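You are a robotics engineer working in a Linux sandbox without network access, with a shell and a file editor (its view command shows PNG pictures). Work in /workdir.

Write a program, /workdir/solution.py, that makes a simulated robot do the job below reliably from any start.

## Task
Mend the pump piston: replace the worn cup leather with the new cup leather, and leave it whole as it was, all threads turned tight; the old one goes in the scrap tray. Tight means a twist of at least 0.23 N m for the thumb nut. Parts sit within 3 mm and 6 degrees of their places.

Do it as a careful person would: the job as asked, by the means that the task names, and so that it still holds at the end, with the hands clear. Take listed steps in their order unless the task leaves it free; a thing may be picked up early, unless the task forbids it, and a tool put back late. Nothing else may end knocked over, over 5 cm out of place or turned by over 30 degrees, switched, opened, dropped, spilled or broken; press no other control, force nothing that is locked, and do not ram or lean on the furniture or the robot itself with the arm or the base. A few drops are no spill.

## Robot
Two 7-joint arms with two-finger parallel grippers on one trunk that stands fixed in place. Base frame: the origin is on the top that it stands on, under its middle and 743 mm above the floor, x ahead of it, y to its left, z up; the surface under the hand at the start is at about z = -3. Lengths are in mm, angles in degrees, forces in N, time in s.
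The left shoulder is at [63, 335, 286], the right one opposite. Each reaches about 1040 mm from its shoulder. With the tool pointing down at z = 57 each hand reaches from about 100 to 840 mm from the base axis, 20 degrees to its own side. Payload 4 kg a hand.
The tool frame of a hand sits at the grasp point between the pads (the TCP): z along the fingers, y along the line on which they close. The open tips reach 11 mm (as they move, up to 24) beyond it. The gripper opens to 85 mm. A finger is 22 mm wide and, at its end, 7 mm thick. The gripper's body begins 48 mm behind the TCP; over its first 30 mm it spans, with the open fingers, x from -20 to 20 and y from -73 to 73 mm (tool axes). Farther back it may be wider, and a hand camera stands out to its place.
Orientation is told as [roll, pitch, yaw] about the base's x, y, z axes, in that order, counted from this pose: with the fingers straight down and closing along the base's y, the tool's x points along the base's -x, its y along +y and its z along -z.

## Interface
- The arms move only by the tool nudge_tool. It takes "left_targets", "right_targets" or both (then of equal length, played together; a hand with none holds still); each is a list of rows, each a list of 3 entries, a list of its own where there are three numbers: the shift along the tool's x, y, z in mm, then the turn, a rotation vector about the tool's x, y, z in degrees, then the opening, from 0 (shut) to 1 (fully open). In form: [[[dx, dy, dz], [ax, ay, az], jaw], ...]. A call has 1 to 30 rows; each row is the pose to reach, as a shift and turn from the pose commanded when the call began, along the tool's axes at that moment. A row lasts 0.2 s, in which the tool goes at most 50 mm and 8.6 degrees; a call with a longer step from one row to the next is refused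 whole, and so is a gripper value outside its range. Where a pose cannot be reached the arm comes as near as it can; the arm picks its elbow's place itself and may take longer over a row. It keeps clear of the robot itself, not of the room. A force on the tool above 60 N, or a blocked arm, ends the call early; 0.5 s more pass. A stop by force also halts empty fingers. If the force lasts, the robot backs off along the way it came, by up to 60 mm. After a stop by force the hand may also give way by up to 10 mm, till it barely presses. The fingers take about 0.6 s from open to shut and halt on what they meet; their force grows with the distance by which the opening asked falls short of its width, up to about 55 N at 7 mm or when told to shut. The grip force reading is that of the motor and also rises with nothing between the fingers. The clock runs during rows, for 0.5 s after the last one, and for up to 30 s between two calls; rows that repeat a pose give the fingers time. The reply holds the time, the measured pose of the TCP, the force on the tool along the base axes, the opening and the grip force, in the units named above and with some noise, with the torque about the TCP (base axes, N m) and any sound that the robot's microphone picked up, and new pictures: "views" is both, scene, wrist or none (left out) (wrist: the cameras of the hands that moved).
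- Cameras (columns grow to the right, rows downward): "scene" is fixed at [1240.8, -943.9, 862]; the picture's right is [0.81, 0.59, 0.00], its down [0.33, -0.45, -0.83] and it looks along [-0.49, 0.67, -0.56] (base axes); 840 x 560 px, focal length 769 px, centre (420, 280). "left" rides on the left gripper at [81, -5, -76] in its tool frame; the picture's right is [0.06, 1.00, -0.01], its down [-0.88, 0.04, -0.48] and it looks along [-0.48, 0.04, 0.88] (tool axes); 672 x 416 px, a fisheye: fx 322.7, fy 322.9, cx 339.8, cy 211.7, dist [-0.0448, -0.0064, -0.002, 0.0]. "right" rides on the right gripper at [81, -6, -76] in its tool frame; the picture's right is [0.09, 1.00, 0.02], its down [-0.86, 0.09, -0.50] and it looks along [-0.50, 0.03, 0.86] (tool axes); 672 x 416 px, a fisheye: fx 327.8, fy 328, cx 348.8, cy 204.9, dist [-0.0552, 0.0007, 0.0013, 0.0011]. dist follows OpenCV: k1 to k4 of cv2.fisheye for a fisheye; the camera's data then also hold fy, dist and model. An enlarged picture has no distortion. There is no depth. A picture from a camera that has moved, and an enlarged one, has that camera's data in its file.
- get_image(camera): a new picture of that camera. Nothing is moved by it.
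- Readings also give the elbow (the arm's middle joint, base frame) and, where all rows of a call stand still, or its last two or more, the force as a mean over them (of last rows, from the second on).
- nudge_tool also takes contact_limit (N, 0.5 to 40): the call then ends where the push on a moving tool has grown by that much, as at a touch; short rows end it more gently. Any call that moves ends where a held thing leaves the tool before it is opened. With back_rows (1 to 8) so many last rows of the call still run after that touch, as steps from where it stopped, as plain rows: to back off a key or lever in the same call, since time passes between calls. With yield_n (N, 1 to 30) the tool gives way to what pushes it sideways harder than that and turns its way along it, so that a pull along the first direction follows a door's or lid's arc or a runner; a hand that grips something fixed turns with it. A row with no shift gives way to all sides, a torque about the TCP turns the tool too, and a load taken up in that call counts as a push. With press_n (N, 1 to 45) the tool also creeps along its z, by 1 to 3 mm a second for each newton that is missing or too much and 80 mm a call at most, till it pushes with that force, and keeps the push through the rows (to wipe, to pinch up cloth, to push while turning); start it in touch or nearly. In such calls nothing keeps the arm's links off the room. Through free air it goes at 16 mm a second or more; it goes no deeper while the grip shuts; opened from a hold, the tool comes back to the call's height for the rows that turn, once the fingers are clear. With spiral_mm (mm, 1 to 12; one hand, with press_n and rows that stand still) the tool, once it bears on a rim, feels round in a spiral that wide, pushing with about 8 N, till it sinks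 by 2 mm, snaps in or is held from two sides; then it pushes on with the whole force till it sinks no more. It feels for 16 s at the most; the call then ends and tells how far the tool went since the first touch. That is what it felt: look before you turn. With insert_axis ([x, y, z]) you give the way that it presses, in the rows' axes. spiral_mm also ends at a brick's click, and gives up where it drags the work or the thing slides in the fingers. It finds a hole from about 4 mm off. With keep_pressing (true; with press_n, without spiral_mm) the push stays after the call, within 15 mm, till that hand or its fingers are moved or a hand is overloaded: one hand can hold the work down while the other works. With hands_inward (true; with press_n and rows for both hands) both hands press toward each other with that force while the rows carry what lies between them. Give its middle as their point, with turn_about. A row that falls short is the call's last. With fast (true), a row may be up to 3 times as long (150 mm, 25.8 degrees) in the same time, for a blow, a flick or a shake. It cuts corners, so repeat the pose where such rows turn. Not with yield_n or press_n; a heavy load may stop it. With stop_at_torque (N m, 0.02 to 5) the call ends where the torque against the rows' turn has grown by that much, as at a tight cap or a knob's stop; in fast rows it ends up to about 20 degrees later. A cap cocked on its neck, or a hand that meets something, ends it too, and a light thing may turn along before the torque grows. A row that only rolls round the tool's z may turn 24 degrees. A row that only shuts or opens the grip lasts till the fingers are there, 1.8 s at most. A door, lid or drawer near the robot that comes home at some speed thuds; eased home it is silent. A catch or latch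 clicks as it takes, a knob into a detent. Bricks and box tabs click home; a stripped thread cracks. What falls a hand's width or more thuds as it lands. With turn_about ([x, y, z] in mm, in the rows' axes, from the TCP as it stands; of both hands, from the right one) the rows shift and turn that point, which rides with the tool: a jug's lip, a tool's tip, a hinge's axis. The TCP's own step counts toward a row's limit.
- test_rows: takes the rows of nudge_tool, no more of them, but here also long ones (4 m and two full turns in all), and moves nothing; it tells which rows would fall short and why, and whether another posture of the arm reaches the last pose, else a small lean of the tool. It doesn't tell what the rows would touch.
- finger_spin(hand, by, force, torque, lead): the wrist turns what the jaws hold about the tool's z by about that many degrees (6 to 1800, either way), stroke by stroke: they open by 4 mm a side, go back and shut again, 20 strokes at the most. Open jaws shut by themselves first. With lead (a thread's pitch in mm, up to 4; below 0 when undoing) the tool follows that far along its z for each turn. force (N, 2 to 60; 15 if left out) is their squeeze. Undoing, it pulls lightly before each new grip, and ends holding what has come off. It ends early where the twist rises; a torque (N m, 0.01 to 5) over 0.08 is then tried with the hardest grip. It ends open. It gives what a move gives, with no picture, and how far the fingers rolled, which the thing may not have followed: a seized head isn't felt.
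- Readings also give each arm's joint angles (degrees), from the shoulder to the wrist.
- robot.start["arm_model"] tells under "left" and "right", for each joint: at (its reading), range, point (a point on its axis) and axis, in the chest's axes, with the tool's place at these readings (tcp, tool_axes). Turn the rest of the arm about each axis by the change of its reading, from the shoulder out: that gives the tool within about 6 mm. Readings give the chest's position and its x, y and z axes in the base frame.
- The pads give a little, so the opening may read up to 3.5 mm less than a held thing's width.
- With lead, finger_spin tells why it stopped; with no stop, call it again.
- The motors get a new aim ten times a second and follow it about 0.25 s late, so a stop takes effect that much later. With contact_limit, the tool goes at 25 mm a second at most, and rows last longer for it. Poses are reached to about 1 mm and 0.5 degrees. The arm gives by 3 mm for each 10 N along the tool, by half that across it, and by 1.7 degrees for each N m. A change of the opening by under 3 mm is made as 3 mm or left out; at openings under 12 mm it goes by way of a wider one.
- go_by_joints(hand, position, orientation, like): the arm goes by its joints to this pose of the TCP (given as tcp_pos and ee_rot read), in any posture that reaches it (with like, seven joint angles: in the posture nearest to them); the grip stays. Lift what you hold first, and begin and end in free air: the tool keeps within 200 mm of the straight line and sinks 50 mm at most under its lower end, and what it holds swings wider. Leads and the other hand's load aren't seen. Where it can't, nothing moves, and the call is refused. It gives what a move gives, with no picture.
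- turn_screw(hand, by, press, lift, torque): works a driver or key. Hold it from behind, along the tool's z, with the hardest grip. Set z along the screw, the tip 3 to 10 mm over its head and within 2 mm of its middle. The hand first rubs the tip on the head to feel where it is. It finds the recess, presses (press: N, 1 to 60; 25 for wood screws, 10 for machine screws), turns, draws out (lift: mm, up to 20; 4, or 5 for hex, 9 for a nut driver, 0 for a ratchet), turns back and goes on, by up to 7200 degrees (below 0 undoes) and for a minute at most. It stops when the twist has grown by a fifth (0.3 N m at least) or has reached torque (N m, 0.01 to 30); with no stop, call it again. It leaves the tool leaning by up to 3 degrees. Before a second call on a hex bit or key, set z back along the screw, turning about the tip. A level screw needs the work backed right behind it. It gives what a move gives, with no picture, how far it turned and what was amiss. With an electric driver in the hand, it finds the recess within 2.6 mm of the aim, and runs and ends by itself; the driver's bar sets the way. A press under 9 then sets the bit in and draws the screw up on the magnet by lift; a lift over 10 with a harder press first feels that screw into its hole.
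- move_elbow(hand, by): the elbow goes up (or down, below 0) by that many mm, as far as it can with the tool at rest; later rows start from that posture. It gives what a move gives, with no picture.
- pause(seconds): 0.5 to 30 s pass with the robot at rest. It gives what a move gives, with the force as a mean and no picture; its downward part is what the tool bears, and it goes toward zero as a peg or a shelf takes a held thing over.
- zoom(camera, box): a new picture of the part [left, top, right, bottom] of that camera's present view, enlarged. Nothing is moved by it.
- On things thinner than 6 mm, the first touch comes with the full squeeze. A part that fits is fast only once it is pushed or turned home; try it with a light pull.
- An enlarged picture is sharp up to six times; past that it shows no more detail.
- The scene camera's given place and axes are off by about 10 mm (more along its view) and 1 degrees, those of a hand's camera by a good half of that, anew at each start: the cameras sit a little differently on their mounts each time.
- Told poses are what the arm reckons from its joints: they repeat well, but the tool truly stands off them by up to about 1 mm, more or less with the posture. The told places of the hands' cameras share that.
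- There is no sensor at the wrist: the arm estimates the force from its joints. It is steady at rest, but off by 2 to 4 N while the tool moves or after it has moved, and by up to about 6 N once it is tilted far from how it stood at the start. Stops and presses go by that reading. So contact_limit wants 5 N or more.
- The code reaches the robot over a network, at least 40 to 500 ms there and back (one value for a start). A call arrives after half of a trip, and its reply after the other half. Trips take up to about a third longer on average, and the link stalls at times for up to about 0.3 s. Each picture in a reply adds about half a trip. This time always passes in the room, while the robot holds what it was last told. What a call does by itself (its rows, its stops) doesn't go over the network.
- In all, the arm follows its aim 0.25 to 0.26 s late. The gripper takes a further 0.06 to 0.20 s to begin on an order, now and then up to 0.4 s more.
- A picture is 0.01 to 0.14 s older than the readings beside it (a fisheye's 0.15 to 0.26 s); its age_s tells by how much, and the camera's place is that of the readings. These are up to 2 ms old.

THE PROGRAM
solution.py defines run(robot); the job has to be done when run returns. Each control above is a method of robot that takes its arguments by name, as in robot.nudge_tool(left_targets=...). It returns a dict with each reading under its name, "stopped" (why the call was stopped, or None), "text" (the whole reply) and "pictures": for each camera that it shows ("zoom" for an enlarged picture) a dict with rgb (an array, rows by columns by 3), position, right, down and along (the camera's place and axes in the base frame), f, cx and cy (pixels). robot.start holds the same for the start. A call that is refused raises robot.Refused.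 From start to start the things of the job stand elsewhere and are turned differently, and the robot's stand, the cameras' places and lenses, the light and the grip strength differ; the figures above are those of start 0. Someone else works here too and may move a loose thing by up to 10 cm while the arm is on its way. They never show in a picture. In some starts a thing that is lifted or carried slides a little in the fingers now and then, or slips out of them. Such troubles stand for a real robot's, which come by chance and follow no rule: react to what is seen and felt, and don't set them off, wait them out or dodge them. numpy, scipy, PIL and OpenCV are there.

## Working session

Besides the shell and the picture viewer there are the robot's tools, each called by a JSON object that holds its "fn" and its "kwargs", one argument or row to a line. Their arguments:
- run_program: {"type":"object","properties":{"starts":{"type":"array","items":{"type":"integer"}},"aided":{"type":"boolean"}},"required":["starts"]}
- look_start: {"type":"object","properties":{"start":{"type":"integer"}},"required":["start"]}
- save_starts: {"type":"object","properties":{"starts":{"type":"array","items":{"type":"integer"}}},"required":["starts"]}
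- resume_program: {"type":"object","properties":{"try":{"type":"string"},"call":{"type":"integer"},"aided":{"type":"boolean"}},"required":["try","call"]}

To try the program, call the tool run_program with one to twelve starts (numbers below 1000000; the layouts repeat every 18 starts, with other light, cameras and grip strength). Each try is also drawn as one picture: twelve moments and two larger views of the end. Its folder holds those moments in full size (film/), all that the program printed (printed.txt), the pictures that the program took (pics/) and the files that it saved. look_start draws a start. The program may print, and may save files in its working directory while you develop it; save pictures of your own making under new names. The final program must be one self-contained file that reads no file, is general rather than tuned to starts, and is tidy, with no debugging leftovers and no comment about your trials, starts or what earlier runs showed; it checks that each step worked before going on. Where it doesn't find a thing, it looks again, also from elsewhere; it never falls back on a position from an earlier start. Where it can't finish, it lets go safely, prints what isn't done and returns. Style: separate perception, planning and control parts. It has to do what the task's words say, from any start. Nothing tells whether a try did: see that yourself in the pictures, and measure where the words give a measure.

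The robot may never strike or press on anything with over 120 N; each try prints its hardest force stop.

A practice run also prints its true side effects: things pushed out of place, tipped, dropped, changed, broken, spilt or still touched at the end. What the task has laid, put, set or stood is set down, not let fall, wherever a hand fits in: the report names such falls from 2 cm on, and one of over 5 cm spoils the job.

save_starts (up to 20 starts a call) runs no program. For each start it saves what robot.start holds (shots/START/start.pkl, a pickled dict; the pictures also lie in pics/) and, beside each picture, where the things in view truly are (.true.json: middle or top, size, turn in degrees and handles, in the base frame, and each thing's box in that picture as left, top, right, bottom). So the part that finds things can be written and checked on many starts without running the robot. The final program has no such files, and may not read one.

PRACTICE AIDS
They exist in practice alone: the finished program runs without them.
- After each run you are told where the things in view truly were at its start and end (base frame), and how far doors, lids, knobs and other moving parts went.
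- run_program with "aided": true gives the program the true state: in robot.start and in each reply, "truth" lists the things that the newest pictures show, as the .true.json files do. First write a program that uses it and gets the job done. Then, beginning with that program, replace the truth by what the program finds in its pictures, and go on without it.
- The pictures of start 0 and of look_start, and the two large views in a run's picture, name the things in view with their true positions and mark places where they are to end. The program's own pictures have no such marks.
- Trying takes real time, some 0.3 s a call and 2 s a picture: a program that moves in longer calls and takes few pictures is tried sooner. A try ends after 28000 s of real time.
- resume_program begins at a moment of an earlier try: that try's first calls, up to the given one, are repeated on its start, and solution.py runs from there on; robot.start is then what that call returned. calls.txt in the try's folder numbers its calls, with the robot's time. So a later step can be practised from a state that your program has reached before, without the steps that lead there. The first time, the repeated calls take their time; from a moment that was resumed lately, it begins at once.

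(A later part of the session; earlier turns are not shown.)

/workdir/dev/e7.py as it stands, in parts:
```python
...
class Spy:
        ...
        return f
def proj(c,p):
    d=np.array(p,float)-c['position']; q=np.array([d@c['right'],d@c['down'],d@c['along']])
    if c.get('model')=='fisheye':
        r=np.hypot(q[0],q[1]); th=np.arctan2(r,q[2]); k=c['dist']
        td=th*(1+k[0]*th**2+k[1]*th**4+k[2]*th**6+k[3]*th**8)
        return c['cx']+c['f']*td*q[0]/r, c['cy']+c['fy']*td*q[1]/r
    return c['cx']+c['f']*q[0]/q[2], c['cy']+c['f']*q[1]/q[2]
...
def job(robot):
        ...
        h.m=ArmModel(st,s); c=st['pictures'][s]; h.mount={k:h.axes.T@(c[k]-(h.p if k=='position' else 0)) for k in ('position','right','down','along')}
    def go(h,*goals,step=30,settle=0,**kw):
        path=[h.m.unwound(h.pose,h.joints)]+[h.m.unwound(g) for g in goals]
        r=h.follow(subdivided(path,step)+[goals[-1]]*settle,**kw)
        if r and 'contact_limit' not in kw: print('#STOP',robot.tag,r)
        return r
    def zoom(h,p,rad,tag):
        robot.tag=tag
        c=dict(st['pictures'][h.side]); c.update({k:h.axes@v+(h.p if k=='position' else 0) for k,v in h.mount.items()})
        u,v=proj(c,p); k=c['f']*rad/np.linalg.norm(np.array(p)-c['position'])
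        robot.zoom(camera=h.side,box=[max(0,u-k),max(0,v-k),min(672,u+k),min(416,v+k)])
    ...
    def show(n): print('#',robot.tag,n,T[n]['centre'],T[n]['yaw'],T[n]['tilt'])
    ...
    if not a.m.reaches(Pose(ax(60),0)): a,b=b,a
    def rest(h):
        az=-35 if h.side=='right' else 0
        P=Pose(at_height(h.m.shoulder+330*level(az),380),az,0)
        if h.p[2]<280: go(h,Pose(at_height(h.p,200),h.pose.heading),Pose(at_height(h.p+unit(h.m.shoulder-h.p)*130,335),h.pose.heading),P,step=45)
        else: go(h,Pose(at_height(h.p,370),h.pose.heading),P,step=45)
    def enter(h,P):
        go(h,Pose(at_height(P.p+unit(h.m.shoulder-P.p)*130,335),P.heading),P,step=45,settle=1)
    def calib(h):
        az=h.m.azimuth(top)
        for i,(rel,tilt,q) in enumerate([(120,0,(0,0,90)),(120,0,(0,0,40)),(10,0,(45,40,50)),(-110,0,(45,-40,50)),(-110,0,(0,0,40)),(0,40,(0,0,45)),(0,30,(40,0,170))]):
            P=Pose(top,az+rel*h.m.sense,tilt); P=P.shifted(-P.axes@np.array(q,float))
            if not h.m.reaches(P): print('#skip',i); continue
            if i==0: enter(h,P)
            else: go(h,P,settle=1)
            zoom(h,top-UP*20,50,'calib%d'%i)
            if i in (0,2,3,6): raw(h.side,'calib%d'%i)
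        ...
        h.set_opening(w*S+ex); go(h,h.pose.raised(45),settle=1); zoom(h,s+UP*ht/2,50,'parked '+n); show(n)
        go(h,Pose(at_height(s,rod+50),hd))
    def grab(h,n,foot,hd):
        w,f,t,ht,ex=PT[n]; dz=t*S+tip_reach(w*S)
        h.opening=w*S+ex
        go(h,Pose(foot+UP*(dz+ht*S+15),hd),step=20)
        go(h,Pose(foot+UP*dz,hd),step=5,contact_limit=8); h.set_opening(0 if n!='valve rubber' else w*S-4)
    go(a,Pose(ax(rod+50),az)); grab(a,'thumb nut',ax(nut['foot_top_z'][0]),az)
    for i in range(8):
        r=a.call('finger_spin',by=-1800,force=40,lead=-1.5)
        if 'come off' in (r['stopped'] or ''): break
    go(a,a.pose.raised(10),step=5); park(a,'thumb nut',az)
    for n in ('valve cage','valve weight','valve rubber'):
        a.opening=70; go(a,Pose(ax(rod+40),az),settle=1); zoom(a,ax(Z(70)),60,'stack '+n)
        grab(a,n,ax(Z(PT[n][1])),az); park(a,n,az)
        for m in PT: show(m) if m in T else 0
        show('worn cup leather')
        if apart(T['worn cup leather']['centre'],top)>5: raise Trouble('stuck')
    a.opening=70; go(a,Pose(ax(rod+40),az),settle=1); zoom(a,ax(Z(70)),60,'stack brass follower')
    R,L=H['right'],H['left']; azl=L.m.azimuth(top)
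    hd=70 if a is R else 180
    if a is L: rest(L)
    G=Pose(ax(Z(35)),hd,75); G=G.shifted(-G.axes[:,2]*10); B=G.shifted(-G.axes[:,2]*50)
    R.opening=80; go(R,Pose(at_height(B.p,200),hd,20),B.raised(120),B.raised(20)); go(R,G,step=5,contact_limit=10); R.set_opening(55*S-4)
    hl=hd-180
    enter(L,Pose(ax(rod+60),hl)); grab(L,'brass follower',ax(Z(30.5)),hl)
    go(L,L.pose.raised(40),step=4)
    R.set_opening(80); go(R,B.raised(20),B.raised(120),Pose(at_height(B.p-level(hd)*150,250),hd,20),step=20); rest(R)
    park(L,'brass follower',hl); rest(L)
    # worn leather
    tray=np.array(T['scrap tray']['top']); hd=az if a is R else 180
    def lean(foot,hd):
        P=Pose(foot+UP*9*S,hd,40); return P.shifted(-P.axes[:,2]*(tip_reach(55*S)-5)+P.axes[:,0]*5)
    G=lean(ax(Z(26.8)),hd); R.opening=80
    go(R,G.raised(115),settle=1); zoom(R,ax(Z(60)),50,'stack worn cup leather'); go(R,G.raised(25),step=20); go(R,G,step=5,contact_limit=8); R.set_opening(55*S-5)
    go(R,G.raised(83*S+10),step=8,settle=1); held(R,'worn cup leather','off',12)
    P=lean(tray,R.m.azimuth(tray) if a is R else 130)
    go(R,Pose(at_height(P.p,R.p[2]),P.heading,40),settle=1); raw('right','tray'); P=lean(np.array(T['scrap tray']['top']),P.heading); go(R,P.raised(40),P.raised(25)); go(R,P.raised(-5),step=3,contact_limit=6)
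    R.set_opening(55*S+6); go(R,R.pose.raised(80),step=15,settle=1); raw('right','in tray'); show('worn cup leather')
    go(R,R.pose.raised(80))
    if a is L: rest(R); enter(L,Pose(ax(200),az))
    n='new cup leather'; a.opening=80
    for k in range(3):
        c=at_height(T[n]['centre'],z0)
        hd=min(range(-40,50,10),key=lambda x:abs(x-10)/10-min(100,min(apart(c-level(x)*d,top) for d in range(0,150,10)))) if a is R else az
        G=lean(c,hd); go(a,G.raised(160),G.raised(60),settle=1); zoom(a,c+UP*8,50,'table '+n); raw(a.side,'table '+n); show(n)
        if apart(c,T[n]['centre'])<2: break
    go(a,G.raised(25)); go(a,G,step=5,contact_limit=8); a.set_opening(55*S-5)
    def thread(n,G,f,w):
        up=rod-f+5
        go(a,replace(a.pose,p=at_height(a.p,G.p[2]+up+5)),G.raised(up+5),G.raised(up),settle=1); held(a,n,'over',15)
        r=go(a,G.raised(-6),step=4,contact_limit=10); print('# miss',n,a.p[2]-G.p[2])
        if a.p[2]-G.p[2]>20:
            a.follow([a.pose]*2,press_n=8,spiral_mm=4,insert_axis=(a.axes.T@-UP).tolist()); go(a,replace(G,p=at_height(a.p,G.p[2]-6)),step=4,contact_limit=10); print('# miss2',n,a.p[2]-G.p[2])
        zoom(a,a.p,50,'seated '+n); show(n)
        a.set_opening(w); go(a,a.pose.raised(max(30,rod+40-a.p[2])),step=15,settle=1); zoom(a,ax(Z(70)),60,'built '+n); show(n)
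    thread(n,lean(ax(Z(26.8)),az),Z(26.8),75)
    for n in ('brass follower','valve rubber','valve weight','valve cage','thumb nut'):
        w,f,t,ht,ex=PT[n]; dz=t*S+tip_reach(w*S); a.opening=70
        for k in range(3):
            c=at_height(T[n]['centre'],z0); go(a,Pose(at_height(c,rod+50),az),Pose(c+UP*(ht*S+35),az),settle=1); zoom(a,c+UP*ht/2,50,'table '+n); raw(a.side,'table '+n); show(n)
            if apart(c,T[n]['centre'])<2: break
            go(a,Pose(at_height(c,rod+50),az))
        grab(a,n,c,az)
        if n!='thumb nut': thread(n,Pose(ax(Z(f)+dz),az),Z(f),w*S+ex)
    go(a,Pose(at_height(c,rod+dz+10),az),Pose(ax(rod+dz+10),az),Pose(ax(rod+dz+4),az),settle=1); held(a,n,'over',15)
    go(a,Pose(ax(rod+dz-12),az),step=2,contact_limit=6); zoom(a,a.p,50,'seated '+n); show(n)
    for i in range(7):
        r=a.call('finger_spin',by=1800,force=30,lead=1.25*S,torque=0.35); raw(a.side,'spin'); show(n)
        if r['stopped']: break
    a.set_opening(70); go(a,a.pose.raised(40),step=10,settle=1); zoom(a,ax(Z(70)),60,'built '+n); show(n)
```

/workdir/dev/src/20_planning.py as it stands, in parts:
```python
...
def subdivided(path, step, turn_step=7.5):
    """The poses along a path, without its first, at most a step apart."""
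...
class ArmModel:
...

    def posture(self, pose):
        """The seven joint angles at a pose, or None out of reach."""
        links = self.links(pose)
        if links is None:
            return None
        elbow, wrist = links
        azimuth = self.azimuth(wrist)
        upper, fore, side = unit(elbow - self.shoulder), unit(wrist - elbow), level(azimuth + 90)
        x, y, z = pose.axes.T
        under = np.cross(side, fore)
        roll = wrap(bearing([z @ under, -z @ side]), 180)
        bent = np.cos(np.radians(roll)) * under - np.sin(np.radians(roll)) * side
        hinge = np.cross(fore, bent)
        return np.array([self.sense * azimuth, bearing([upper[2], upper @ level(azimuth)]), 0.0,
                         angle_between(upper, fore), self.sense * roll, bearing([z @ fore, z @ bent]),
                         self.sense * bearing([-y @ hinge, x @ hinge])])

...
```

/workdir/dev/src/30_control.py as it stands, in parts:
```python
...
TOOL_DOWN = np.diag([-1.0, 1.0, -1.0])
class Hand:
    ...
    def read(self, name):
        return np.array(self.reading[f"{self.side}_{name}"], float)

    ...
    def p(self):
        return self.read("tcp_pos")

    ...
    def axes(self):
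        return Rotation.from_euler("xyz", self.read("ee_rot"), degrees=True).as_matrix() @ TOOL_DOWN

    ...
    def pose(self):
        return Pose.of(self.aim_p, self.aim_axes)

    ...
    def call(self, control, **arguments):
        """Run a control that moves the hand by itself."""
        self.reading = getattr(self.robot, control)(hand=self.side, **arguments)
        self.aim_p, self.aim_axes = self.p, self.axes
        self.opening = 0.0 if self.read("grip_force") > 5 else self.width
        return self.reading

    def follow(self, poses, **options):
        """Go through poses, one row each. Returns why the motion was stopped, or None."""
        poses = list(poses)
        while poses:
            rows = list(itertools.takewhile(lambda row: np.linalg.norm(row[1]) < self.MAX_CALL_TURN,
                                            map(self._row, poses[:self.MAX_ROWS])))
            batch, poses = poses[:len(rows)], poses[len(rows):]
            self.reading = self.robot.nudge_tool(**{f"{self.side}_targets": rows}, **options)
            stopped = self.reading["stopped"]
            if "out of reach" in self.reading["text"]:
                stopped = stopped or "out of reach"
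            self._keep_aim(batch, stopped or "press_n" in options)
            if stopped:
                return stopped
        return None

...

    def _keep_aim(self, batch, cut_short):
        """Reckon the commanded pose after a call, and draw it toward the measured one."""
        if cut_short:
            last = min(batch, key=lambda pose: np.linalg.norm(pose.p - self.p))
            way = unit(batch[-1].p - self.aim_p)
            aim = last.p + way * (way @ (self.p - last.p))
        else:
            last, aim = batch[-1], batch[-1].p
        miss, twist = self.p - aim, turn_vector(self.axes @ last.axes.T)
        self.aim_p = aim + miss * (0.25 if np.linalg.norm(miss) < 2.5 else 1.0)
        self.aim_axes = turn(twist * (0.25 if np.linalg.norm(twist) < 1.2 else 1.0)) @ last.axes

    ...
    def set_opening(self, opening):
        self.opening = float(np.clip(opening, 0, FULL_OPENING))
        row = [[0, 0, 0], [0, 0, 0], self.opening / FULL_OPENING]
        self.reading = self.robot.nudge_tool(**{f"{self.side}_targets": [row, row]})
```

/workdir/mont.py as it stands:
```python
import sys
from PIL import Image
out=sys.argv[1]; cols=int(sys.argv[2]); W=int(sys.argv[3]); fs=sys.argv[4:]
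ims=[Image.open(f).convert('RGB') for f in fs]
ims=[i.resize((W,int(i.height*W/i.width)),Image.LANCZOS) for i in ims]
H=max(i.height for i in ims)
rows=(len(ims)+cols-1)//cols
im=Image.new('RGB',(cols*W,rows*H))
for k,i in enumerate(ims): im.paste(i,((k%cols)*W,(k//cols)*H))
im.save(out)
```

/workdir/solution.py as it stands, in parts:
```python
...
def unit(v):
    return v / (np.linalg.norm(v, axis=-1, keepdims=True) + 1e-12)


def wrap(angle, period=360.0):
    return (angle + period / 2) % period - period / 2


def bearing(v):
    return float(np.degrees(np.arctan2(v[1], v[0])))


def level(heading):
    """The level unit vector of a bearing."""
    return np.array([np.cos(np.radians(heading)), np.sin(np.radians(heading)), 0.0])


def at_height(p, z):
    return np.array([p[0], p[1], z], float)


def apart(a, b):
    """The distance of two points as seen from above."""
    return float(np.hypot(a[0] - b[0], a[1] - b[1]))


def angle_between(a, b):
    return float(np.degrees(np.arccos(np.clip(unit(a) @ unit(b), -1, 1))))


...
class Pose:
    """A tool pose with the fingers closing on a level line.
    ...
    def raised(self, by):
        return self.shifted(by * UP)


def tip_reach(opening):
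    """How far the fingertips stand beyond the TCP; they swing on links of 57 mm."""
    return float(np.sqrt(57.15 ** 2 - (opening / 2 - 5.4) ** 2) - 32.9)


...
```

```bash
cd /workdir; d=$(ls -d runs/* | tail -1); grep . $d/printed.txt | sed '7,$s/ j \[[^]]*\]//; s/.name.*centre//; s/.size.*yaw//; s/nudge_//' | cut -c1-150 | head -42; python3 mont.py pics/a.png 6 260 $d/pics/*zoom.png
```

```text
# {': [498.0, -113.0, 106.0], ': -109.0, 'tilt': 0, 'foot_top_z': [99.0, 114.0]}
# ['pictures', 'arm_model']
   227.6 3 r [497.8, -112.8, 325.7] [0.1, -0.5, 176.1] F [-2.1, -1.2, -1.8] T -0.01 w 46.0 0.1 j [33, 25, 11, 71, 175, -85, 154]  
   229.5 5 r [500.0, -280.1, 329.4] [0.0, -0.5, 176.1] F [-0.9, 0.9, 0.6] T -0.15 w 46.0 0.0 j [16, 19, 14, 80, 176, -82, 174]  
  go_by_ 245.3 15 r [499.6, -280.0, 330.2] [-0.1, -0.1, -179.7] F [-2.1, -1.0, -2.3] T -0.02 w 46.0 0.0 j [8, 18, 2, 80, -1, 82, -5]  
   249.3 18 r [499.8, -112.9, 154.1] [-0.1, -0.1, 79.8] F [-2.2, -1.6, 0.8] T 0.15 w 46.0 0.0 j [37, 33, 16, 92, -11, 57, -117]  
   251.2 20 r [499.3, -113.8, 124.9] [-0.1, -0.1, 79.8] F [-1.1, -1.4, 1.2] T 0.01 w 42.0 0.0  
   252.8 21 r [498.1, -113.2, 125.0] [0.1, -0.1, 79.9] F [-3.07, -0.71, 0.47] T -0.05 w 31.6 63.4  
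   254.4 23 r [498.3, -113.0, 125.3] [0.1, -0.1, 140.2] F [-5.4, -0.3, -0.4] T 0.07 w 31.6 63.7  
   256.0 25 r [498.3, -112.7, 125.5] [0.0, -0.1, -159.9] F [-4.5, 0.3, 0.7] T 0.15 w 31.6 64.0  
   257.7 27 r [498.1, -112.5, 125.6] [0.0, 0.0, -100.3] F [-5.6, 0.1, -1.8] T 0.11 w 31.6 63.8  
   259.4 29 r [497.8, -112.6, 125.9] [0.1, 0.1, -40.1] F [-5.6, 0.3, -1.0] T 0.01 w 31.6 63.4  
   260.4 30 r [497.8, -112.6, 125.9] [0.1, 0.1, -40.0] F [-4.5, 1.4, -5.2] T 0.01 w 31.6 63.8  
# {': [498.0, -113.0, 107.0], ': 131.0, 'tilt': 0, 'foot_top_z': [100.0, 115.0]}
   261.8 33 r [497.8, -112.6, 125.9] [0.2, 0.2, -40.0] F [-5.2, 1.1, -3.2] T 0.03 w 31.6 63.8  
   264.1 35 r [498.0, -112.7, 125.9] [0.2, 0.1, -39.8] F [-2.14, -0.4, -0.81] T 0.03 w 42.4 0.1  
# {': [498.0, -113.0, 107.0], ': 132.0, 'tilt': 0, 'foot_top_z': [100.0, 115.0]}
   267.0 38 r [498.6, -113.4, 127.1] [0.1, 0.1, 171.7] F [-1.5, -1.5, 0.1] T -0.12 w 42.4 0.1  
   269.1 40 r [498.1, -113.1, 126.8] [-0.3, 0.2, 80.0] F [-2.5, -1.2, -0.3] T -0.15 w 42.4 0.1  
   270.6 41 r [498.1, -113.4, 126.6] [0.0, 0.2, 79.9] F [-4.54, -0.12, -0.04] T -0.05 w 31.6 64.1  
   272.2 44 r [498.6, -113.1, 126.8] [0.0, 0.3, 140.3] F [-1.5, 0.2, -0.2] T -0.01 w 31.6 63.7  
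   273.8 45 r [498.6, -112.5, 127.1] [0.1, 0.2, -159.7] F [-1.5, 0.9, -0.3] T 0.12 w 31.6 63.2  
   275.4 48 r [498.3, -112.4, 127.6] [-0.1, 0.1, -99.9] F [-2.8, 2.9, -0.9] T 0.0 w 31.6 64.0  
   277.1 50 r [497.7, -113.0, 127.3] [0.2, 0.0, -39.9] F [-3.1, 1.3, -0.9] T -0.01 w 31.6 63.8  
   278.0 51 r [497.8, -112.8, 128.8] [0.0, 0.2, -40.0] F [-3.2, 2.6, -1.1] T -0.07 w 31.6 64.2  
# {': [498.0, -113.0, 109.0], ': 11.0, 'tilt': 0, 'foot_top_z': [102.0, 117.0]}
   279.4 53 r [497.8, -112.8, 128.3] [0.0, 0.2, -40.0] F [-3.6, 2.4, -0.7] T -0.06 w 31.6 63.6  
   280.9 54 r [498.7, -113.9, 126.7] [-0.4, 0.0, -40.3] F [-2.57, -0.39, -0.58] T -0.14 w 42.4 0.1  
# {': [498.0, -113.0, 108.0], ': 11.0, 'tilt': 0, 'foot_top_z': [100.0, 115.0]}
   284.0 57 r [498.2, -113.3, 127.3] [0.0, 0.1, 172.0] F [-1.7, -1.2, -0.8] T -0.03 w 42.4 0.0  
   286.3 59 r [499.2, -113.7, 126.7] [0.2, 0.3, 79.6] F [-1.9, -1.9, -0.3] T -0.03 w 42.4 0.1  
   288.2 61 r [498.2, -113.8, 126.8] [0.0, 0.3, 79.7] F [-0.94, -0.92, -0.14] T -0.01 w 31.6 63.3  
   289.8 63 r [498.4, -113.3, 126.8] [0.0, 0.2, 140.0] F [-2.6, -1.7, -0.6] T -0.08 w 31.6 63.8  
   291.3 65 r [498.7, -112.8, 127.3] [0.0, 0.0, -159.6] F [-1.0, 0.2, -0.4] T 0.01 w 31.6 63.2  
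   292.9 67 r [498.2, -112.5, 127.8] [0.0, 0.1, -99.8] F [-3.4, 1.5, -1.5] T 0.0 w 31.6 63.5  
   294.6 69 r [497.6, -112.5, 128.0] [-0.1, 0.2, -39.9] F [-3.1, 4.2, -2.1] T -0.08 w 31.6 62.9  
   295.6 70 r [498.0, -114.3, 130.4] [0.0, -0.1, -40.3] F [-1.0, 1.1, 0.2] T -0.13 w 31.6 63.0  
# {': [498.0, -115.0, 111.0], ': -109.0, 'tilt': 1, 'foot_top_z': [104.0, 119.0]}
   297.0 72 r [497.5, -112.7, 127.2] [0.0, -0.1, -40.4] F [-2.6, 0.5, 0.2] T -0.05 w 31.6 62.6  
   298.3 74 r [498.3, -113.3, 127.2] [0.0, -0.1, -40.4] F [-2.34, -0.87, 0.17] T -0.13 w 42.4 0.0  
# {': [498.0, -113.0, 108.0], ': -110.0, 'tilt': 0, 'foot_top_z': [100.0, 115.0]}
   301.6 77 r [498.5, -113.5, 127.9] [0.3, 0.0, 172.1] F [-2.3, -0.4, -0.2] T 0.08 w 42.4 0.0  
```

```bash
cd /workdir; python3 - <<'EOF'
s=open('dev/src/20_planning.py').read()
a=s.index("    def posture(self, pose):"); 
s=s[:a]+'''    def posture(self, pose, bend=1):
        """The seven joint angles at a pose, with the wrist bent one way (1) or the other (-1)."""
        links = self.links(pose)
        if links is None:
            return None
        elbow, wrist = links
        azimuth = self.azimuth(wrist)
        upper, fore, side = unit(elbow - self.shoulder), unit(wrist - elbow), level(azimuth + 90)
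        x, y, z = pose.axes.T
        under = np.cross(side, fore)
        roll = bearing([bend * z @ under, -bend * z @ side])
        bent = np.cos(np.radians(roll)) * under - np.sin(np.radians(roll)) * side
        hinge = np.cross(fore, bent)
        return np.array([self.sense * azimuth, bearing([upper[2], upper @ level(azimuth)]), 0.0,
                         angle_between(upper, fore), self.sense * roll, bearing([z @ fore, z @ bent]),
                         self.sense * bearing([-y @ hinge, x @ hinge])])

    def reaches(self, pose):
        joints = self.posture(pose)
        return joints is not None and abs(joints[1]) < 115 and abs(joints[5]) < 108


'''
open('dev/src/20_planning.py','w').write(s)
s=open('dev/src/30_control.py').read()
s=s.replace("def follow(self, poses, **options):","def follow(self, poses, bound=False, **options):").replace('self._keep_aim(batch, stopped or "press_n" in options)','self._keep_aim(batch, stopped or "press_n" in options, bound)').replace("def _keep_aim(self, batch, cut_short):","def _keep_aim(self, batch, cut_short, bound):")
s=s.replace("""        self.aim_p = aim + miss * (0.25 if np.linalg.norm(miss) < 2.5 else 1.0)
""","""        if bound:
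            miss, twist = np.zeros(3), np.zeros(3)
        self.aim_p = aim + miss * (0.25 if np.linalg.norm(miss) < 2.5 else 1.0)
""")
s=s.replace("""            if stopped:
                return stopped""","""            print('     aim', self.aim_p, 'goal', batch[-1].p)
            if stopped:
                return stopped""")
open('dev/src/30_control.py','w').write(s)
s=open('dev/e7.py').read()
s=s[s.index("def proj("):]
s=s.replace("h.m.shoulder+330*level(az),380","h.m.shoulder+450*level(az),370").replace("az=-35 if","az=-15 if")
s=s.replace("Pose(at_height(h.p+unit(h.m.shoulder-h.p)*130,335),h.pose.heading)","Pose(inner(h,h.p),h.pose.heading)").replace("Pose(at_height(P.p+unit(h.m.shoulder-P.p)*130,335),P.heading)","Pose(inner(h,P.p),P.heading)")
s=s.replace("    def rest(h):","""    def inner(h,p):
        r=apart(p,h.m.shoulder); return at_height(h.m.shoulder+level(h.m.azimuth(p))*min(r,590),335)
    def byj(h,P,bend):
        h.call('go_by_joints',position=P.p.tolist(),orientation=Rotation.from_matrix(P.axes@TOOL_DOWN).as_euler('xyz',degrees=True).tolist(),like=h.m.posture(P,bend).tolist()); print('   like',h.m.posture(P,bend))
    def rest(h):""")
s=s.replace("def go(h,*goals,step=30,settle=0,**kw):","def go(h,*goals,step=30,settle=0,ts=7.5,**kw):").replace("subdivided(path,step)","subdivided(path,step,ts)")
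s=s.replace("[(120,0,(0,0,90)),(120,0,(0,0,40)),(10,0,(45,40,50)),(-110,0,(45,-40,50)),(-110,0,(0,0,40)),(0,40,(0,0,45)),(0,30,(40,0,170))]","[(100,0,(0,0,90)),(100,0,(0,0,40)),(70 if far else 80,35,(0,0,45)),(40 if far else 60,25,(40,0,160)),(0,0,(45,40,50)),(-90,0,(45,-40,50)),(-90,0,(0,0,40))]").replace("        az=h.m.azimuth(top)\n        for i,","        az=h.m.azimuth(top); far=apart(top,h.m.shoulder)>580\n        for i,").replace("(70 if far else 80,35","(20 if far else 80,35")
s=s.replace("""    for i in range(8):
        r=a.call('finger_spin',by=-1800,force=40,lead=-1.5)
        if 'come off' in (r['stopped'] or ''): break
""","""    z=a.pose.p[2]; a.set_opening(31*S+9); pitch=1.45*S
    for i in range(16):
        go(a,Pose(ax(z),az-120),ts=22); a.set_opening(0); z+=pitch*240/360
        go(a,Pose(ax(z),az+120),ts=22,stop_at_torque=1.2,bound=True)
        if z-3*S-tip_reach(31*S)>Z(103):
            z1=a.p[2]; go(a,a.pose.raised(3),bound=True,settle=1); print('# pull',a.p[2]-z1)
            if a.p[2]-z1>1.5: break
            go(a,a.pose.raised(-3),bound=True)
        a.set_opening(31*S+9)
""").replace("go(a,a.pose.raised(10),step=5); park","go(a,a.pose.raised(12),step=5); park")
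s=s.replace("""    hd=70 if a is R else 180
    if a is L: rest(L)""","""    hd=R.m.azimuth(top)+55 if a is R else 150
    rest(a)""")
s=s.replace("R.opening=80; go(R,Pose(at_height(B.p,200),hd,20),B.raised(120),B.raised(20));","R.set_opening(80); ST=Pose(at_height(B.p-level(hd)*60,300 if a is R else 200),hd,75 if a is R else 55); byj(R,ST,-1); go(R,B.raised(120),B.raised(20));")
s=s.replace("Pose(at_height(B.p-level(hd)*150,250),hd,20),step=20); rest(R)","ST,step=20); byj(R,Pose(at_height(R.m.shoulder+450*level(-15),370),-15),1)")
s=s.replace("hl=hd-180","hl=hd-180 if abs(wrap(hd-180-azl))<90 else hd")
s=s.replace("hd=az if a is R else 180\n","hd=az+70 if a is R else 160\n")
s=s.replace("P=lean(tray,R.m.azimuth(tray) if a is R else 130)","P=lean(tray,R.m.azimuth(tray)+(0 if apart(tray,R.m.shoulder)>700 else 70))")
s=s.replace("hd=min(range(-40,50,10),key=lambda x:abs(x-10)/10-min(100,min(apart(c-level(x)*d,top) for d in range(0,150,10)))) if a is R else az","hd=min(range(50,150,10),key=lambda x:abs(x-95)/10-min(80,min(apart(c-level(x)*d,top) for d in range(0,150,10)))) if a is R else az-70")
s=s.replace("thread(n,lean(ax(Z(26.8)),az),","thread(n,lean(ax(Z(26.8)),az+70*a.m.sense),")
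s=s.replace("go(a,G.raised(-6),step=4,contact_limit=10)","go(a,G.raised(-6),step=4,contact_limit=10,bound=True)")
s=s.replace("""    for i in range(7):
        r=a.call('finger_spin',by=1800,force=30,lead=1.25*S,torque=0.35)""","""    z=a.p[2]-1; print('# nut sits',a.p[2]-dz-rod)
    for i in range(6):
        z-=pitch*(240 if i else 120)/360; go(a,Pose(ax(z),az-120),ts=22,stop_at_torque=0.5,bound=True); a.set_opening(31*S+9); go(a,Pose(ax(z),az+120),ts=22)
        if i<2 or i==5: zoom(a,ax(Z(95)),40,'spin'); show(n)
        a.set_opening(0)
    for i in range(7):
        r=a.call('finger_spin',by=1800,force=30,lead=pitch,torque=0.35)""")
open('dev/e7.py','w').write(s)
EOF
cat dev/src/00* dev/src/20* dev/src/30* dev/spy.py dev/e7.py > solution.py; python3 -m py_compile solution.py
```

```text
(no output)
```

{"fn": "run_program", "kwargs": {
  "starts": [2,3,5,7,10,13],
  "aided": true
}}

```text
start 2: the program ran to its end; ended at 204 s after 111 calls; force stops 0; side effects: none; picture: runs/015_start2/film.png
truly, at the start (base frame, mm): new cup leather middle [596.0, 9.0, 3.0], turned 48.0 degrees; brass follower middle [557.0, -72.0, 40.0], turned 6.0 degrees; valve rubber middle [557.0, -72.0, 56.0], turned 6.0 degrees; valve cage middle [557.0, -72.0, 64.0], turned 6.0 degrees; thumb nut middle [557.0, -72.0, 106.0], turned 31.0 degrees; worn cup leather middle [557.0, -72.0, 32.0], turned 6.0 degrees; scrap tray top [842.0, -25.0, -1.0], turned -3.0 degrees; firebrick middle [406.0, -310.0, 6.0], turned 43.0 degrees; pump piston leaflet middle [473.0, 214.0, 125.0], turned 2.0 degrees
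truly, at the end (base frame, mm): new cup leather middle [596.0, 9.0, 3.0], turned 48.0 degrees; brass follower middle [557.0, -72.0, 40.0], turned 6.0 degrees; valve rubber middle [557.0, -72.0, 56.0], turned 6.0 degrees; valve cage middle [557.0, -72.0, 64.0], turned 6.0 degrees; thumb nut middle [516.0, 41.0, 2.0], turned 153.0 degrees; worn cup leather middle [557.0, -72.0, 32.0], turned 6.0 degrees; scrap tray top [842.0, -25.0, -1.0], turned -3.0 degrees; pump piston leaflet middle [473.0, 214.0, 125.0], turned 2.0 degrees; scrap tray middle [842.0, -25.0, 7.0], turned -3.0 degrees; firebrick middle [406.0, -310.0, 6.0], turned 43.0 degrees; tallow crock middle [774.0, 399.0, 26.0], turned -2.0 degrees
150.5] goal [516.   41.  150.5]
  nudge_ 189.6 160 r [516.1, 41.0, 186.7] [-0.1, 0.1, -152.7] F [0.3, -1.3, -0.9] T -0.07 w 38.0 0.1 j [21, 49, -41, 64, 30, 77, -30]  
     aim [516.   41.  187.1] goal [516.   41.  187.2]
  nudge_ 193.6 162 r [515.5, 40.9, 109.9] [-0.1, 0.0, -152.7] F [-0.4, -1.3, 0.8] T 0.02 w 38.0 0.1 j [21, 54, -39, 70, 34, 67, -33]  
     aim [515.9  41.  110. ] goal [516.  41. 110.]
  nudge_ 195.2 163 r [515.4, 40.8, 109.5] [-0.1, 0.0, -152.2] F [-0.1, -1.17, 1.67] T -0.07 w 0.0 58.6 j [21, 54, -39, 70, 34, 67, -33]  
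  nudge_ 198.4 165 r [515.6, 40.9, 195.1] [-0.1, 0.0, -152.2] F [-0.6, -0.9, -1.8] T -0.09 w 0.0 58.6 j [21, 49, -40, 63, 30, 78, -30]  
     aim [515.9  41.  195.2] goal [516.   41.  195.2]
# off valve cage valve cage [557.0, -72.0, 64.0] 6.0 0
  pause 202.7 168 r [515.7, 40.8, 195.1] [-0.1, 0.0, -152.2] F [-0.65, -0.9, -1.83] T -0.1 w 0.0 58.2 j [21, 49, -40, 63, 30, 78, -30]  
# lost valve cage [557.0, -72.0, 64.0] 6.0 0
#TROUBLE lost valve cage

start 3: the program ran to its end; ended at 225 s after 139 calls; force stops 0; side effects: none; picture: runs/015_start3/film.png
truly, at the start (base frame, mm): new cup leather middle [456.0, 5.0, 3.0], turned -131.0 degrees; brass follower middle [348.0, -98.0, 40.0], turned -5.0 degrees; valve rubber middle [348.0, -98.0, 57.0], turned -5.0 degrees; valve weight middle [348.0, -98.0, 68.0], turned -5.0 degrees; valve cage middle [348.0, -98.0, 66.0], turned -5.0 degrees; thumb nut middle [348.0, -98.0, 106.0], turned -5.0 degrees; worn cup leather middle [348.0, -98.0, 32.0], turned -5.0 degrees; scrap tray top [591.0, -106.0, -2.0], turned -82.0 degrees; pump piston leaflet middle [386.0, 212.0, 125.0], turned 12.0 degrees; firebrick middle [209.0, -239.0, 5.0], turned 32.0 degrees; scrap tray middle [591.0, -106.0, 8.0], turned -82.0 degrees; tallow crock middle [656.0, 362.0, 24.0], turned -33.0 degrees
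truly, at the end (base frame, mm): new cup leather middle [456.0, 5.0, 3.0], turned -131.0 degrees; brass follower middle [348.0, -98.0, 40.0], turned -5.0 degrees; valve rubber middle [348.0, -98.0, 57.0], turned -5.0 degrees; valve weight middle [348.0, -98.0, 68.0], turned -5.0 degrees; valve cage middle [348.0, -98.0, 66.0], turned -5.0 degrees; thumb nut middle [367.0, -35.0, 2.0], turned 17.0 degrees; worn cup leather middle [348.0, -98.0, 32.0], turned -5.0 degrees; scrap tray top [591.0, -106.0, -2.0], turned -82.0 degrees; pump piston leaflet middle [386.0, 212.0, 125.0], turned 12.0 degrees; scrap tray middle [591.0, -106.0, 8.0], turned -82.0 degrees; firebrick middle [209.0, -239.0, 5.0], turned 32.0 degrees; tallow crock middle [656.0, 362.0, 24.0], turned -33.0 degrees; pump barrel middle [808.0, 330.0, 75.0], turned 40.0 degrees
 goal [367.  -35.  191.4]
#STOP stack valve cage out of reach
  nudge_ 218.0 221 r [368.8, -36.9, 145.0] [-0.5, 0.7, -141.6] F [-0.5, 0.6, 0.4] T 0.19 w 38.8 0.1 j [175, -61, 91, 107, 62, 80, -62]  ['right hand out of reach, approached as far as the arm can: row 3 (row 3: joint 1 at its end (1 is at the shoulder); short by 5.0 mm and 0.0 degrees)']
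     aim [367.6 -35.9 145. ] goal [367.  -35.  112.1]
  nudge_ 219.3 222 r [369.5, -37.0, 145.0] [-0.5, 0.7, -141.7] F [-0.48, 0.79, 0.03] T 0.21 w 0.0 35.8 j [175, -61, 91, 107, 62, 80, -61]  
  nudge_ 221.5 224 r [368.3, -36.3, 200.3] [-0.2, 0.4, -141.7] F [0.2, 0.2, -0.1] T 0.0 w 0.0 35.8 j [175, -56, 87, 102, 56, 86, -58]  
     aim [367.3 -35.3 200. ] goal [367.  -35.  199.9]
# off valve cage valve cage [348.0, -98.0, 66.0] -5.0 0
  pause 225.2 226 r [368.4, -36.5, 200.0] [-0.2, 0.4, -141.7] F [0.24, 0.19, 0.05] T 0.0 w 0.0 36.5 j [175, -56, 87, 102, 56, 86, -58]  
# lost valve cage [348.0, -98.0, 66.0] -5.0 0
#TROUBLE lost valve cage

start 5: the program ran to its end; ended at 237 s after 110 calls; force stops 0; side effects: none; picture: runs/015_start5/film.png
truly, at the start (base frame, mm): new cup leather middle [405.0, -192.0, 3.0], turned 134.0 degrees; brass follower middle [427.0, -72.0, 37.0], turned 0.0 degrees; valve rubber middle [427.0, -72.0, 52.0], turned 0.0 degrees; valve weight middle [427.0, -72.0, 62.0], turned 0.0 degrees; valve cage middle [427.0, -72.0, 60.0], turned 0.0 degrees; thumb nut middle [427.0, -72.0, 97.0], turned -7.0 degrees; worn cup leather middle [427.0, -72.0, 30.0], turned 0.0 degrees; scrap tray top [719.0, -41.0, -1.0], turned 6.0 degrees; pump piston leaflet middle [408.0, 273.0, 136.0], turned 1.0 degrees; firebrick middle [258.0, -299.0, 6.0], turned 29.0 degrees
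truly, at the end (base frame, mm): new cup leather middle [405.0, -192.0, 3.0], turned 134.0 degrees; brass follower middle [427.0, -72.0, 37.0], turned 0.0 degrees; valve rubber middle [427.0, -72.0, 52.0], turned 0.0 degrees; valve weight middle [427.0, -72.0, 62.0], turned 0.0 degrees; valve cage middle [427.0, -72.0, 60.0], turned 0.0 degrees; thumb nut middle [517.0, 3.0, 2.0], turned 111.0 degrees; worn cup leather middle [427.0, -72.0, 30.0], turned 0.0 degrees; scrap tray top [719.0, -41.0, -1.0], turned 6.0 degrees; scrap tray middle [719.0, -41.0, 7.0], turned 6.0 degrees; pump piston leaflet middle [408.0, 273.0, 136.0], turned 1.0 degrees; firebrick middle [258.0, -299.0, 6.0], turned 29.0 degrees
 142.4] goal [517.    3.  142.5]
  nudge_ 220.9 194 r [516.5, 3.1, 176.7] [0.0, 0.1, -145.1] F [0.0, -1.7, -2.6] T -0.06 w 37.2 0.1 j [12, 51, -52, 70, 39, 76, -27]  
     aim [516.9   3.  176.7] goal [517.    3.  176.7]
  nudge_ 224.9 196 r [517.2, 3.2, 103.5] [0.0, 0.1, -145.1] F [-0.8, -1.0, 0.4] T -0.08 w 36.8 0.0 j [12, 55, -49, 76, 42, 67, -30]  
     aim [517.    3.  103.7] goal [517.    3.  103.8]
  nudge_ 226.7 197 r [517.3, 3.3, 103.7] [0.2, -0.3, -145.1] F [-1.06, -1.01, -0.02] T -0.05 w 0.0 63.8 j [13, 55, -48, 75, 42, 68, -30]  
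  nudge_ 229.9 199 r [517.0, 3.1, 184.1] [0.2, -0.3, -145.1] F [-1.6, -0.1, 0.0] T -0.15 w 0.0 63.9 j [13, 50, -52, 69, 38, 78, -26]  
     aim [517.    3.  183.8] goal [517.    3.  183.6]
# off valve cage valve cage [427.0, -72.0, 60.0] 0.0 0
  pause 234.7 203 r [517.1, 2.9, 183.8] [0.2, -0.3, -145.1] F [-1.54, -0.22, 0.01] T -0.15 w 0.0 64.0 j [13, 50, -52, 69, 38, 78, -26]  
# lost valve cage [427.0, -72.0, 60.0] 0.0 0
#TROUBLE lost valve cage

start 7: the program ran to its end; ended at 165 s after 101 calls; force stops 0; side effects: none; picture: runs/015_start7/film.png
truly, at the start (base frame, mm): new cup leather middle [687.0, -202.0, 6.0], turned 24.0 degrees; brass follower middle [594.0, -41.0, 44.0], turned 6.0 degrees; valve rubber middle [594.0, -41.0, 61.0], turned 6.0 degrees; valve weight middle [594.0, -41.0, 72.0], turned 6.0 degrees; valve cage middle [594.0, -41.0, 70.0], turned 6.0 degrees; thumb nut middle [594.0, -41.0, 113.0], turned 157.0 degrees; worn cup leather middle [594.0, -41.0, 36.0], turned 6.0 degrees; scrap tray top [879.0, 28.0, 1.0], turned 20.0 degrees; pump piston leaflet middle [572.0, 191.0, 121.0], turned 1.0 degrees; firebrick middle [432.0, -188.0, 8.0], turned 18.0 degrees
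truly, at the end (base frame, mm): new cup leather middle [687.0, -202.0, 6.0], turned 24.0 degrees; brass follower middle [594.0, -41.0, 44.0], turned 6.0 degrees; valve rubber middle [594.0, -41.0, 61.0], turned 6.0 degrees; valve weight middle [594.0, -41.0, 72.0], turned 6.0 degrees; valve cage middle [594.0, -41.0, 70.0], turned 6.0 degrees; thumb nut middle [490.0, 19.0, 5.0], turned 41.0 degrees; worn cup leather middle [594.0, -41.0, 36.0], turned 6.0 degrees; scrap tray top [879.0, 28.0, 1.0], turned 20.0 degrees; pump piston leaflet middle [572.0, 191.0, 121.0], turned 1.0 degrees; firebrick middle [432.0, -188.0, 8.0], turned 18.0 degrees; scrap tray middle [879.0, 28.0, 10.0], turned 20.0 degrees
  19.  158.3] goal [490.   19.  158.4]
  nudge_ 152.6 141 r [490.1, 18.9, 196.6] [0.2, 0.1, -151.6] F [0.1, 1.0, 0.5] T 0.04 w 38.9 0.1 j [16, 46, -47, 72, 33, 76, -34]  
     aim [490.   19.  196.9] goal [490.   19.  197.1]
  nudge_ 156.7 144 r [490.2, 18.9, 116.5] [0.3, 0.0, -151.6] F [-0.7, 0.3, 1.6] T 0.0 w 38.9 0.0 j [17, 51, -44, 78, 37, 66, -37]  
     aim [490.1  19.  116.6] goal [490.   19.  116.6]
  nudge_ 158.1 145 r [489.9, 19.2, 117.0] [0.0, 0.0, -151.6] F [-1.09, 0.35, 0.37] T 0.08 w 0.0 70.5 j [16, 51, -44, 78, 37, 66, -37]  
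  nudge_ 161.3 146 r [490.1, 18.9, 205.9] [-0.1, 0.0, -151.6] F [-1.2, 0.6, -0.2] T -0.08 w 0.0 71.1 j [16, 46, -48, 70, 33, 77, -33]  
     aim [490.   19.  205.8] goal [490.   19.  205.8]
# off valve cage valve cage [594.0, -41.0, 70.0] 6.0 0
  pause 165.1 149 r [490.1, 18.8, 205.6] [-0.1, 0.0, -151.6] F [-1.02, 0.61, -0.19] T -0.1 w 0.0 70.7 j [16, 46, -48, 70, 33, 77, -33]  
# lost valve cage [594.0, -41.0, 70.0] 6.0 0
#TROUBLE lost valve cage

start 10: the program ran to its end; ended at 215 s after 121 calls; force stops 0; side effects: none; picture: runs/015_start10/film.png
truly, at the start (base frame, mm): new cup leather middle [576.0, 2.0, -1.0], turned -103.0 degrees; brass follower middle [535.0, -97.0, 32.0], turned 5.0 degrees; valve rubber middle [535.0, -97.0, 47.0], turned 5.0 degrees; valve weight middle [535.0, -97.0, 57.0], turned 5.0 degrees; valve cage middle [535.0, -97.0, 55.0], turned 5.0 degrees; thumb nut middle [535.0, -97.0, 90.0], turned 5.0 degrees; worn cup leather middle [535.0, -97.0, 25.0], turned 5.0 degrees; scrap tray top [831.0, -63.0, -5.0], turned -4.0 degrees; firebrick middle [314.0, -316.0, 2.0], turned 4.0 degrees; pump piston leaflet middle [495.0, 258.0, 122.0], turned 22.0 degrees
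truly, at the end (base frame, mm): new cup leather middle [576.0, 2.0, -1.0], turned -103.0 degrees; brass follower middle [535.0, -97.0, 32.0], turned 5.0 degrees; valve rubber middle [535.0, -97.0, 47.0], turned 5.0 degrees; valve weight middle [535.0, -97.0, 57.0], turned 5.0 degrees; valve cage middle [535.0, -97.0, 55.0], turned 5.0 degrees; thumb nut middle [475.0, 8.0, -2.0], turned -107.0 degrees; worn cup leather middle [535.0, -97.0, 25.0], turned 5.0 degrees; scrap tray top [831.0, -63.0, -5.0], turned -4.0 degrees; pump piston leaflet middle [495.0, 258.0, 122.0], turned 22.0 degrees; firebrick middle [314.0, -316.0, 2.0], turned 4.0 degrees; scrap tray middle [831.0, -63.0, 3.0], turned -4.0 degrees; tallow crock middle [748.0, 376.0, 22.0], turned 24.0 degrees
 8.  136.5] goal [475.    8.  136.5]
  nudge_ 202.5 213 r [475.1, 8.0, 170.5] [-0.2, -0.1, -153.8] F [1.2, 0.0, -1.0] T -0.21 w 36.5 0.0 j [17, 44, -41, 78, 29, 68, -34]  
     aim [475.    8.  170.2] goal [475.    8.  170.1]
  nudge_ 206.5 215 r [475.0, 8.1, 98.0] [-0.1, -0.2, -153.8] F [0.5, -0.3, 0.8] T -0.1 w 36.8 0.1 j [18, 49, -38, 83, 32, 59, -37]  
     aim [475.    8.   98.2] goal [475.    8.   98.2]
  nudge_ 208.0 216 r [475.0, 8.1, 97.8] [-0.1, -0.1, -153.8] F [0.41, -0.4, 0.82] T -0.03 w 0.0 67.8 j [18, 49, -38, 83, 32, 59, -37]  
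  nudge_ 210.8 218 r [474.9, 8.1, 176.4] [-0.2, -0.1, -153.8] F [-0.7, -0.5, 0.6] T 0.12 w 0.0 67.0 j [17, 44, -41, 78, 29, 69, -34]  
     aim [475.    8.  176.7] goal [475.    8.  176.8]
# off valve cage valve cage [535.0, -97.0, 55.0] 5.0 0
  pause 214.9 221 r [475.0, 8.1, 176.4] [-0.1, -0.1, -153.8] F [-0.71, -0.5, 0.62] T 0.11 w 0.0 67.8 j [17, 44, -41, 78, 29, 69, -34]  
# lost valve cage [535.0, -97.0, 55.0] 5.0 0
#TROUBLE lost valve cage

start 13: the program ran to its end; ended at 173 s after 102 calls; force stops 0; side effects: none; picture: runs/015_start13/film.png
truly, at the start (base frame, mm): new cup leather middle [284.0, -148.0, 8.0], turned 159.0 degrees; brass follower middle [144.0, -171.0, 42.0], turned 90.0 degrees; valve rubber middle [144.0, -171.0, 57.0], turned 90.0 degrees; valve weight middle [144.0, -171.0, 67.0], turned 90.0 degrees; valve cage middle [144.0, -171.0, 65.0], turned 90.0 degrees; thumb nut middle [144.0, -171.0, 103.0], turned -104.0 degrees; worn cup leather middle [144.0, -171.0, 35.0], turned 90.0 degrees; scrap tray top [122.0, 109.0, 4.0], turned 88.0 degrees; firebrick middle [389.0, -345.0, 11.0], turned 43.0 degrees
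truly, at the end (base frame, mm): new cup leather middle [284.0, -148.0, 8.0], turned 159.0 degrees; brass follower middle [144.0, -171.0, 42.0], turned 90.0 degrees; valve rubber middle [144.0, -171.0, 57.0], turned 90.0 degrees; valve cage middle [144.0, -171.0, 65.0], turned 90.0 degrees; thumb nut middle [143.0, -51.0, 7.0], turned 25.0 degrees; worn cup leather middle [144.0, -171.0, 35.0], turned 90.0 degrees; scrap tray top [122.0, 109.0, 4.0], turned 88.0 degrees; scrap tray middle [122.0, 109.0, 11.0], turned 88.0 degrees; firebrick middle [389.0, -345.0, 11.0], turned 43.0 degrees; pump piston leaflet middle [-175.0, -338.0, 141.0], turned 75.0 degrees
-10, 53, 13]  ['head pan, tilt: [0.1, 69.2]']
     aim [143.1 -51.  181.8] goal [143.  -51.  181.7]
  nudge_ 164.5 155 l [143.2, -51.1, 108.4] [0.1, -0.1, 99.6] F [-0.1, 1.1, -0.5] T 0.02 w 36.4 0.0 j [92, 28, 19, 114, -14, 41, 17]  ['head pan, tilt: [0.1, 69.2]']
     aim [143.1 -51.  108.7] goal [143.  -51.  108.8]
  nudge_ 165.9 155 l [143.2, -50.9, 108.2] [0.1, -0.1, 99.6] F [-0.29, 1.01, -0.05] T 0.02 w 0.0 62.0 j [92, 28, 19, 114, -14, 41, 17]  ['head pan, tilt: [0.1, 69.2]']
  nudge_ 168.6 157 l [142.4, -51.3, 188.6] [0.1, -0.1, 99.6] F [-1.5, 0.5, 0.3] T -0.17 w 0.0 62.1 j [95, 20, 23, 108, -9, 55, 13]  ['head pan, tilt: [0.1, 69.2]']
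     aim [142.8 -51.1 188.6] goal [143.  -51.  188.6]
# off valve cage valve cage [144.0, -171.0, 65.0] 90.0 0
  pause 172.3 160 r [494.4, -446.6, 369.7] [0.0, -0.1, 165.2] F [0.36, 1.1, -0.05] T -0.14 w 85.2 0.1 j [-5, 19, 16, 72, -5, 90, 5]  ['head pan, tilt: [0.1, 69.2]']
# lost valve cage [144.0, -171.0, 65.0] 90.0 0
#TROUBLE lost valve cage
```

```bash
cd /workdir; for d in runs/015*; do echo $d; grep '^#[A-Zs]\|^# miss\|^# nut\|finger\|^# spin\|^# built\|^# lost\|sound\|reach' $d/printed.txt | sed 's/F \[.*j \[[^]]*\]//' | cut -c1-170 | head -30; done
```

```text
runs/015_start10
# lost valve cage [535.0, -97.0, 55.0] 5.0 0
#TROUBLE lost valve cage
runs/015_start13
#skip 1
#skip 4
#skip 5
#skip 6
# lost valve cage [144.0, -171.0, 65.0] 90.0 0
#TROUBLE lost valve cage
runs/015_start2
# lost valve cage [557.0, -72.0, 64.0] 6.0 0
#TROUBLE lost valve cage
runs/015_start3
  nudge_ 209.3 214 r [357.5, -42.5, 147.1] [-0.1, -0.3, -140.9]   ['right hand out of reach, approached as far as the arm can: row 2 (row 2: joint 1 at its end (1 is at t
#STOP off thumb nut out of reach
  nudge_ 210.6 215 r [360.5, -41.7, 144.4] [-0.1, 0.5, -141.4]   ['right hand out of reach, approached as far as the arm can: row 4 (row 4: joint 1 at its end (1 is at th
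  nudge_ 213.8 218 r [361.5, -34.2, 186.2] [-0.1, 0.5, -141.4]   ['right hand out of reach, approached as far as the arm can: row 1 (row 1: joint 1 at its end (1 is at th
#STOP parked thumb nut out of reach
  nudge_ 216.8 221 r [367.4, -36.8, 153.5] [-0.8, 0.4, -141.5]   ['right hand out of reach, approached as far as the arm can: row 1 (row 1: joint 1 at its end (1 is at th
#STOP stack valve cage out of reach
  nudge_ 218.0 221 r [368.8, -36.9, 145.0] [-0.5, 0.7, -141.6]   ['right hand out of reach, approached as far as the arm can: row 3 (row 3: joint 1 at its end (1 is at th
# lost valve cage [348.0, -98.0, 66.0] -5.0 0
#TROUBLE lost valve cage
runs/015_start5
# lost valve cage [427.0, -72.0, 60.0] 0.0 0
#TROUBLE lost valve cage
runs/015_start7
# lost valve cage [594.0, -41.0, 70.0] 6.0 0
#TROUBLE lost valve cage
```

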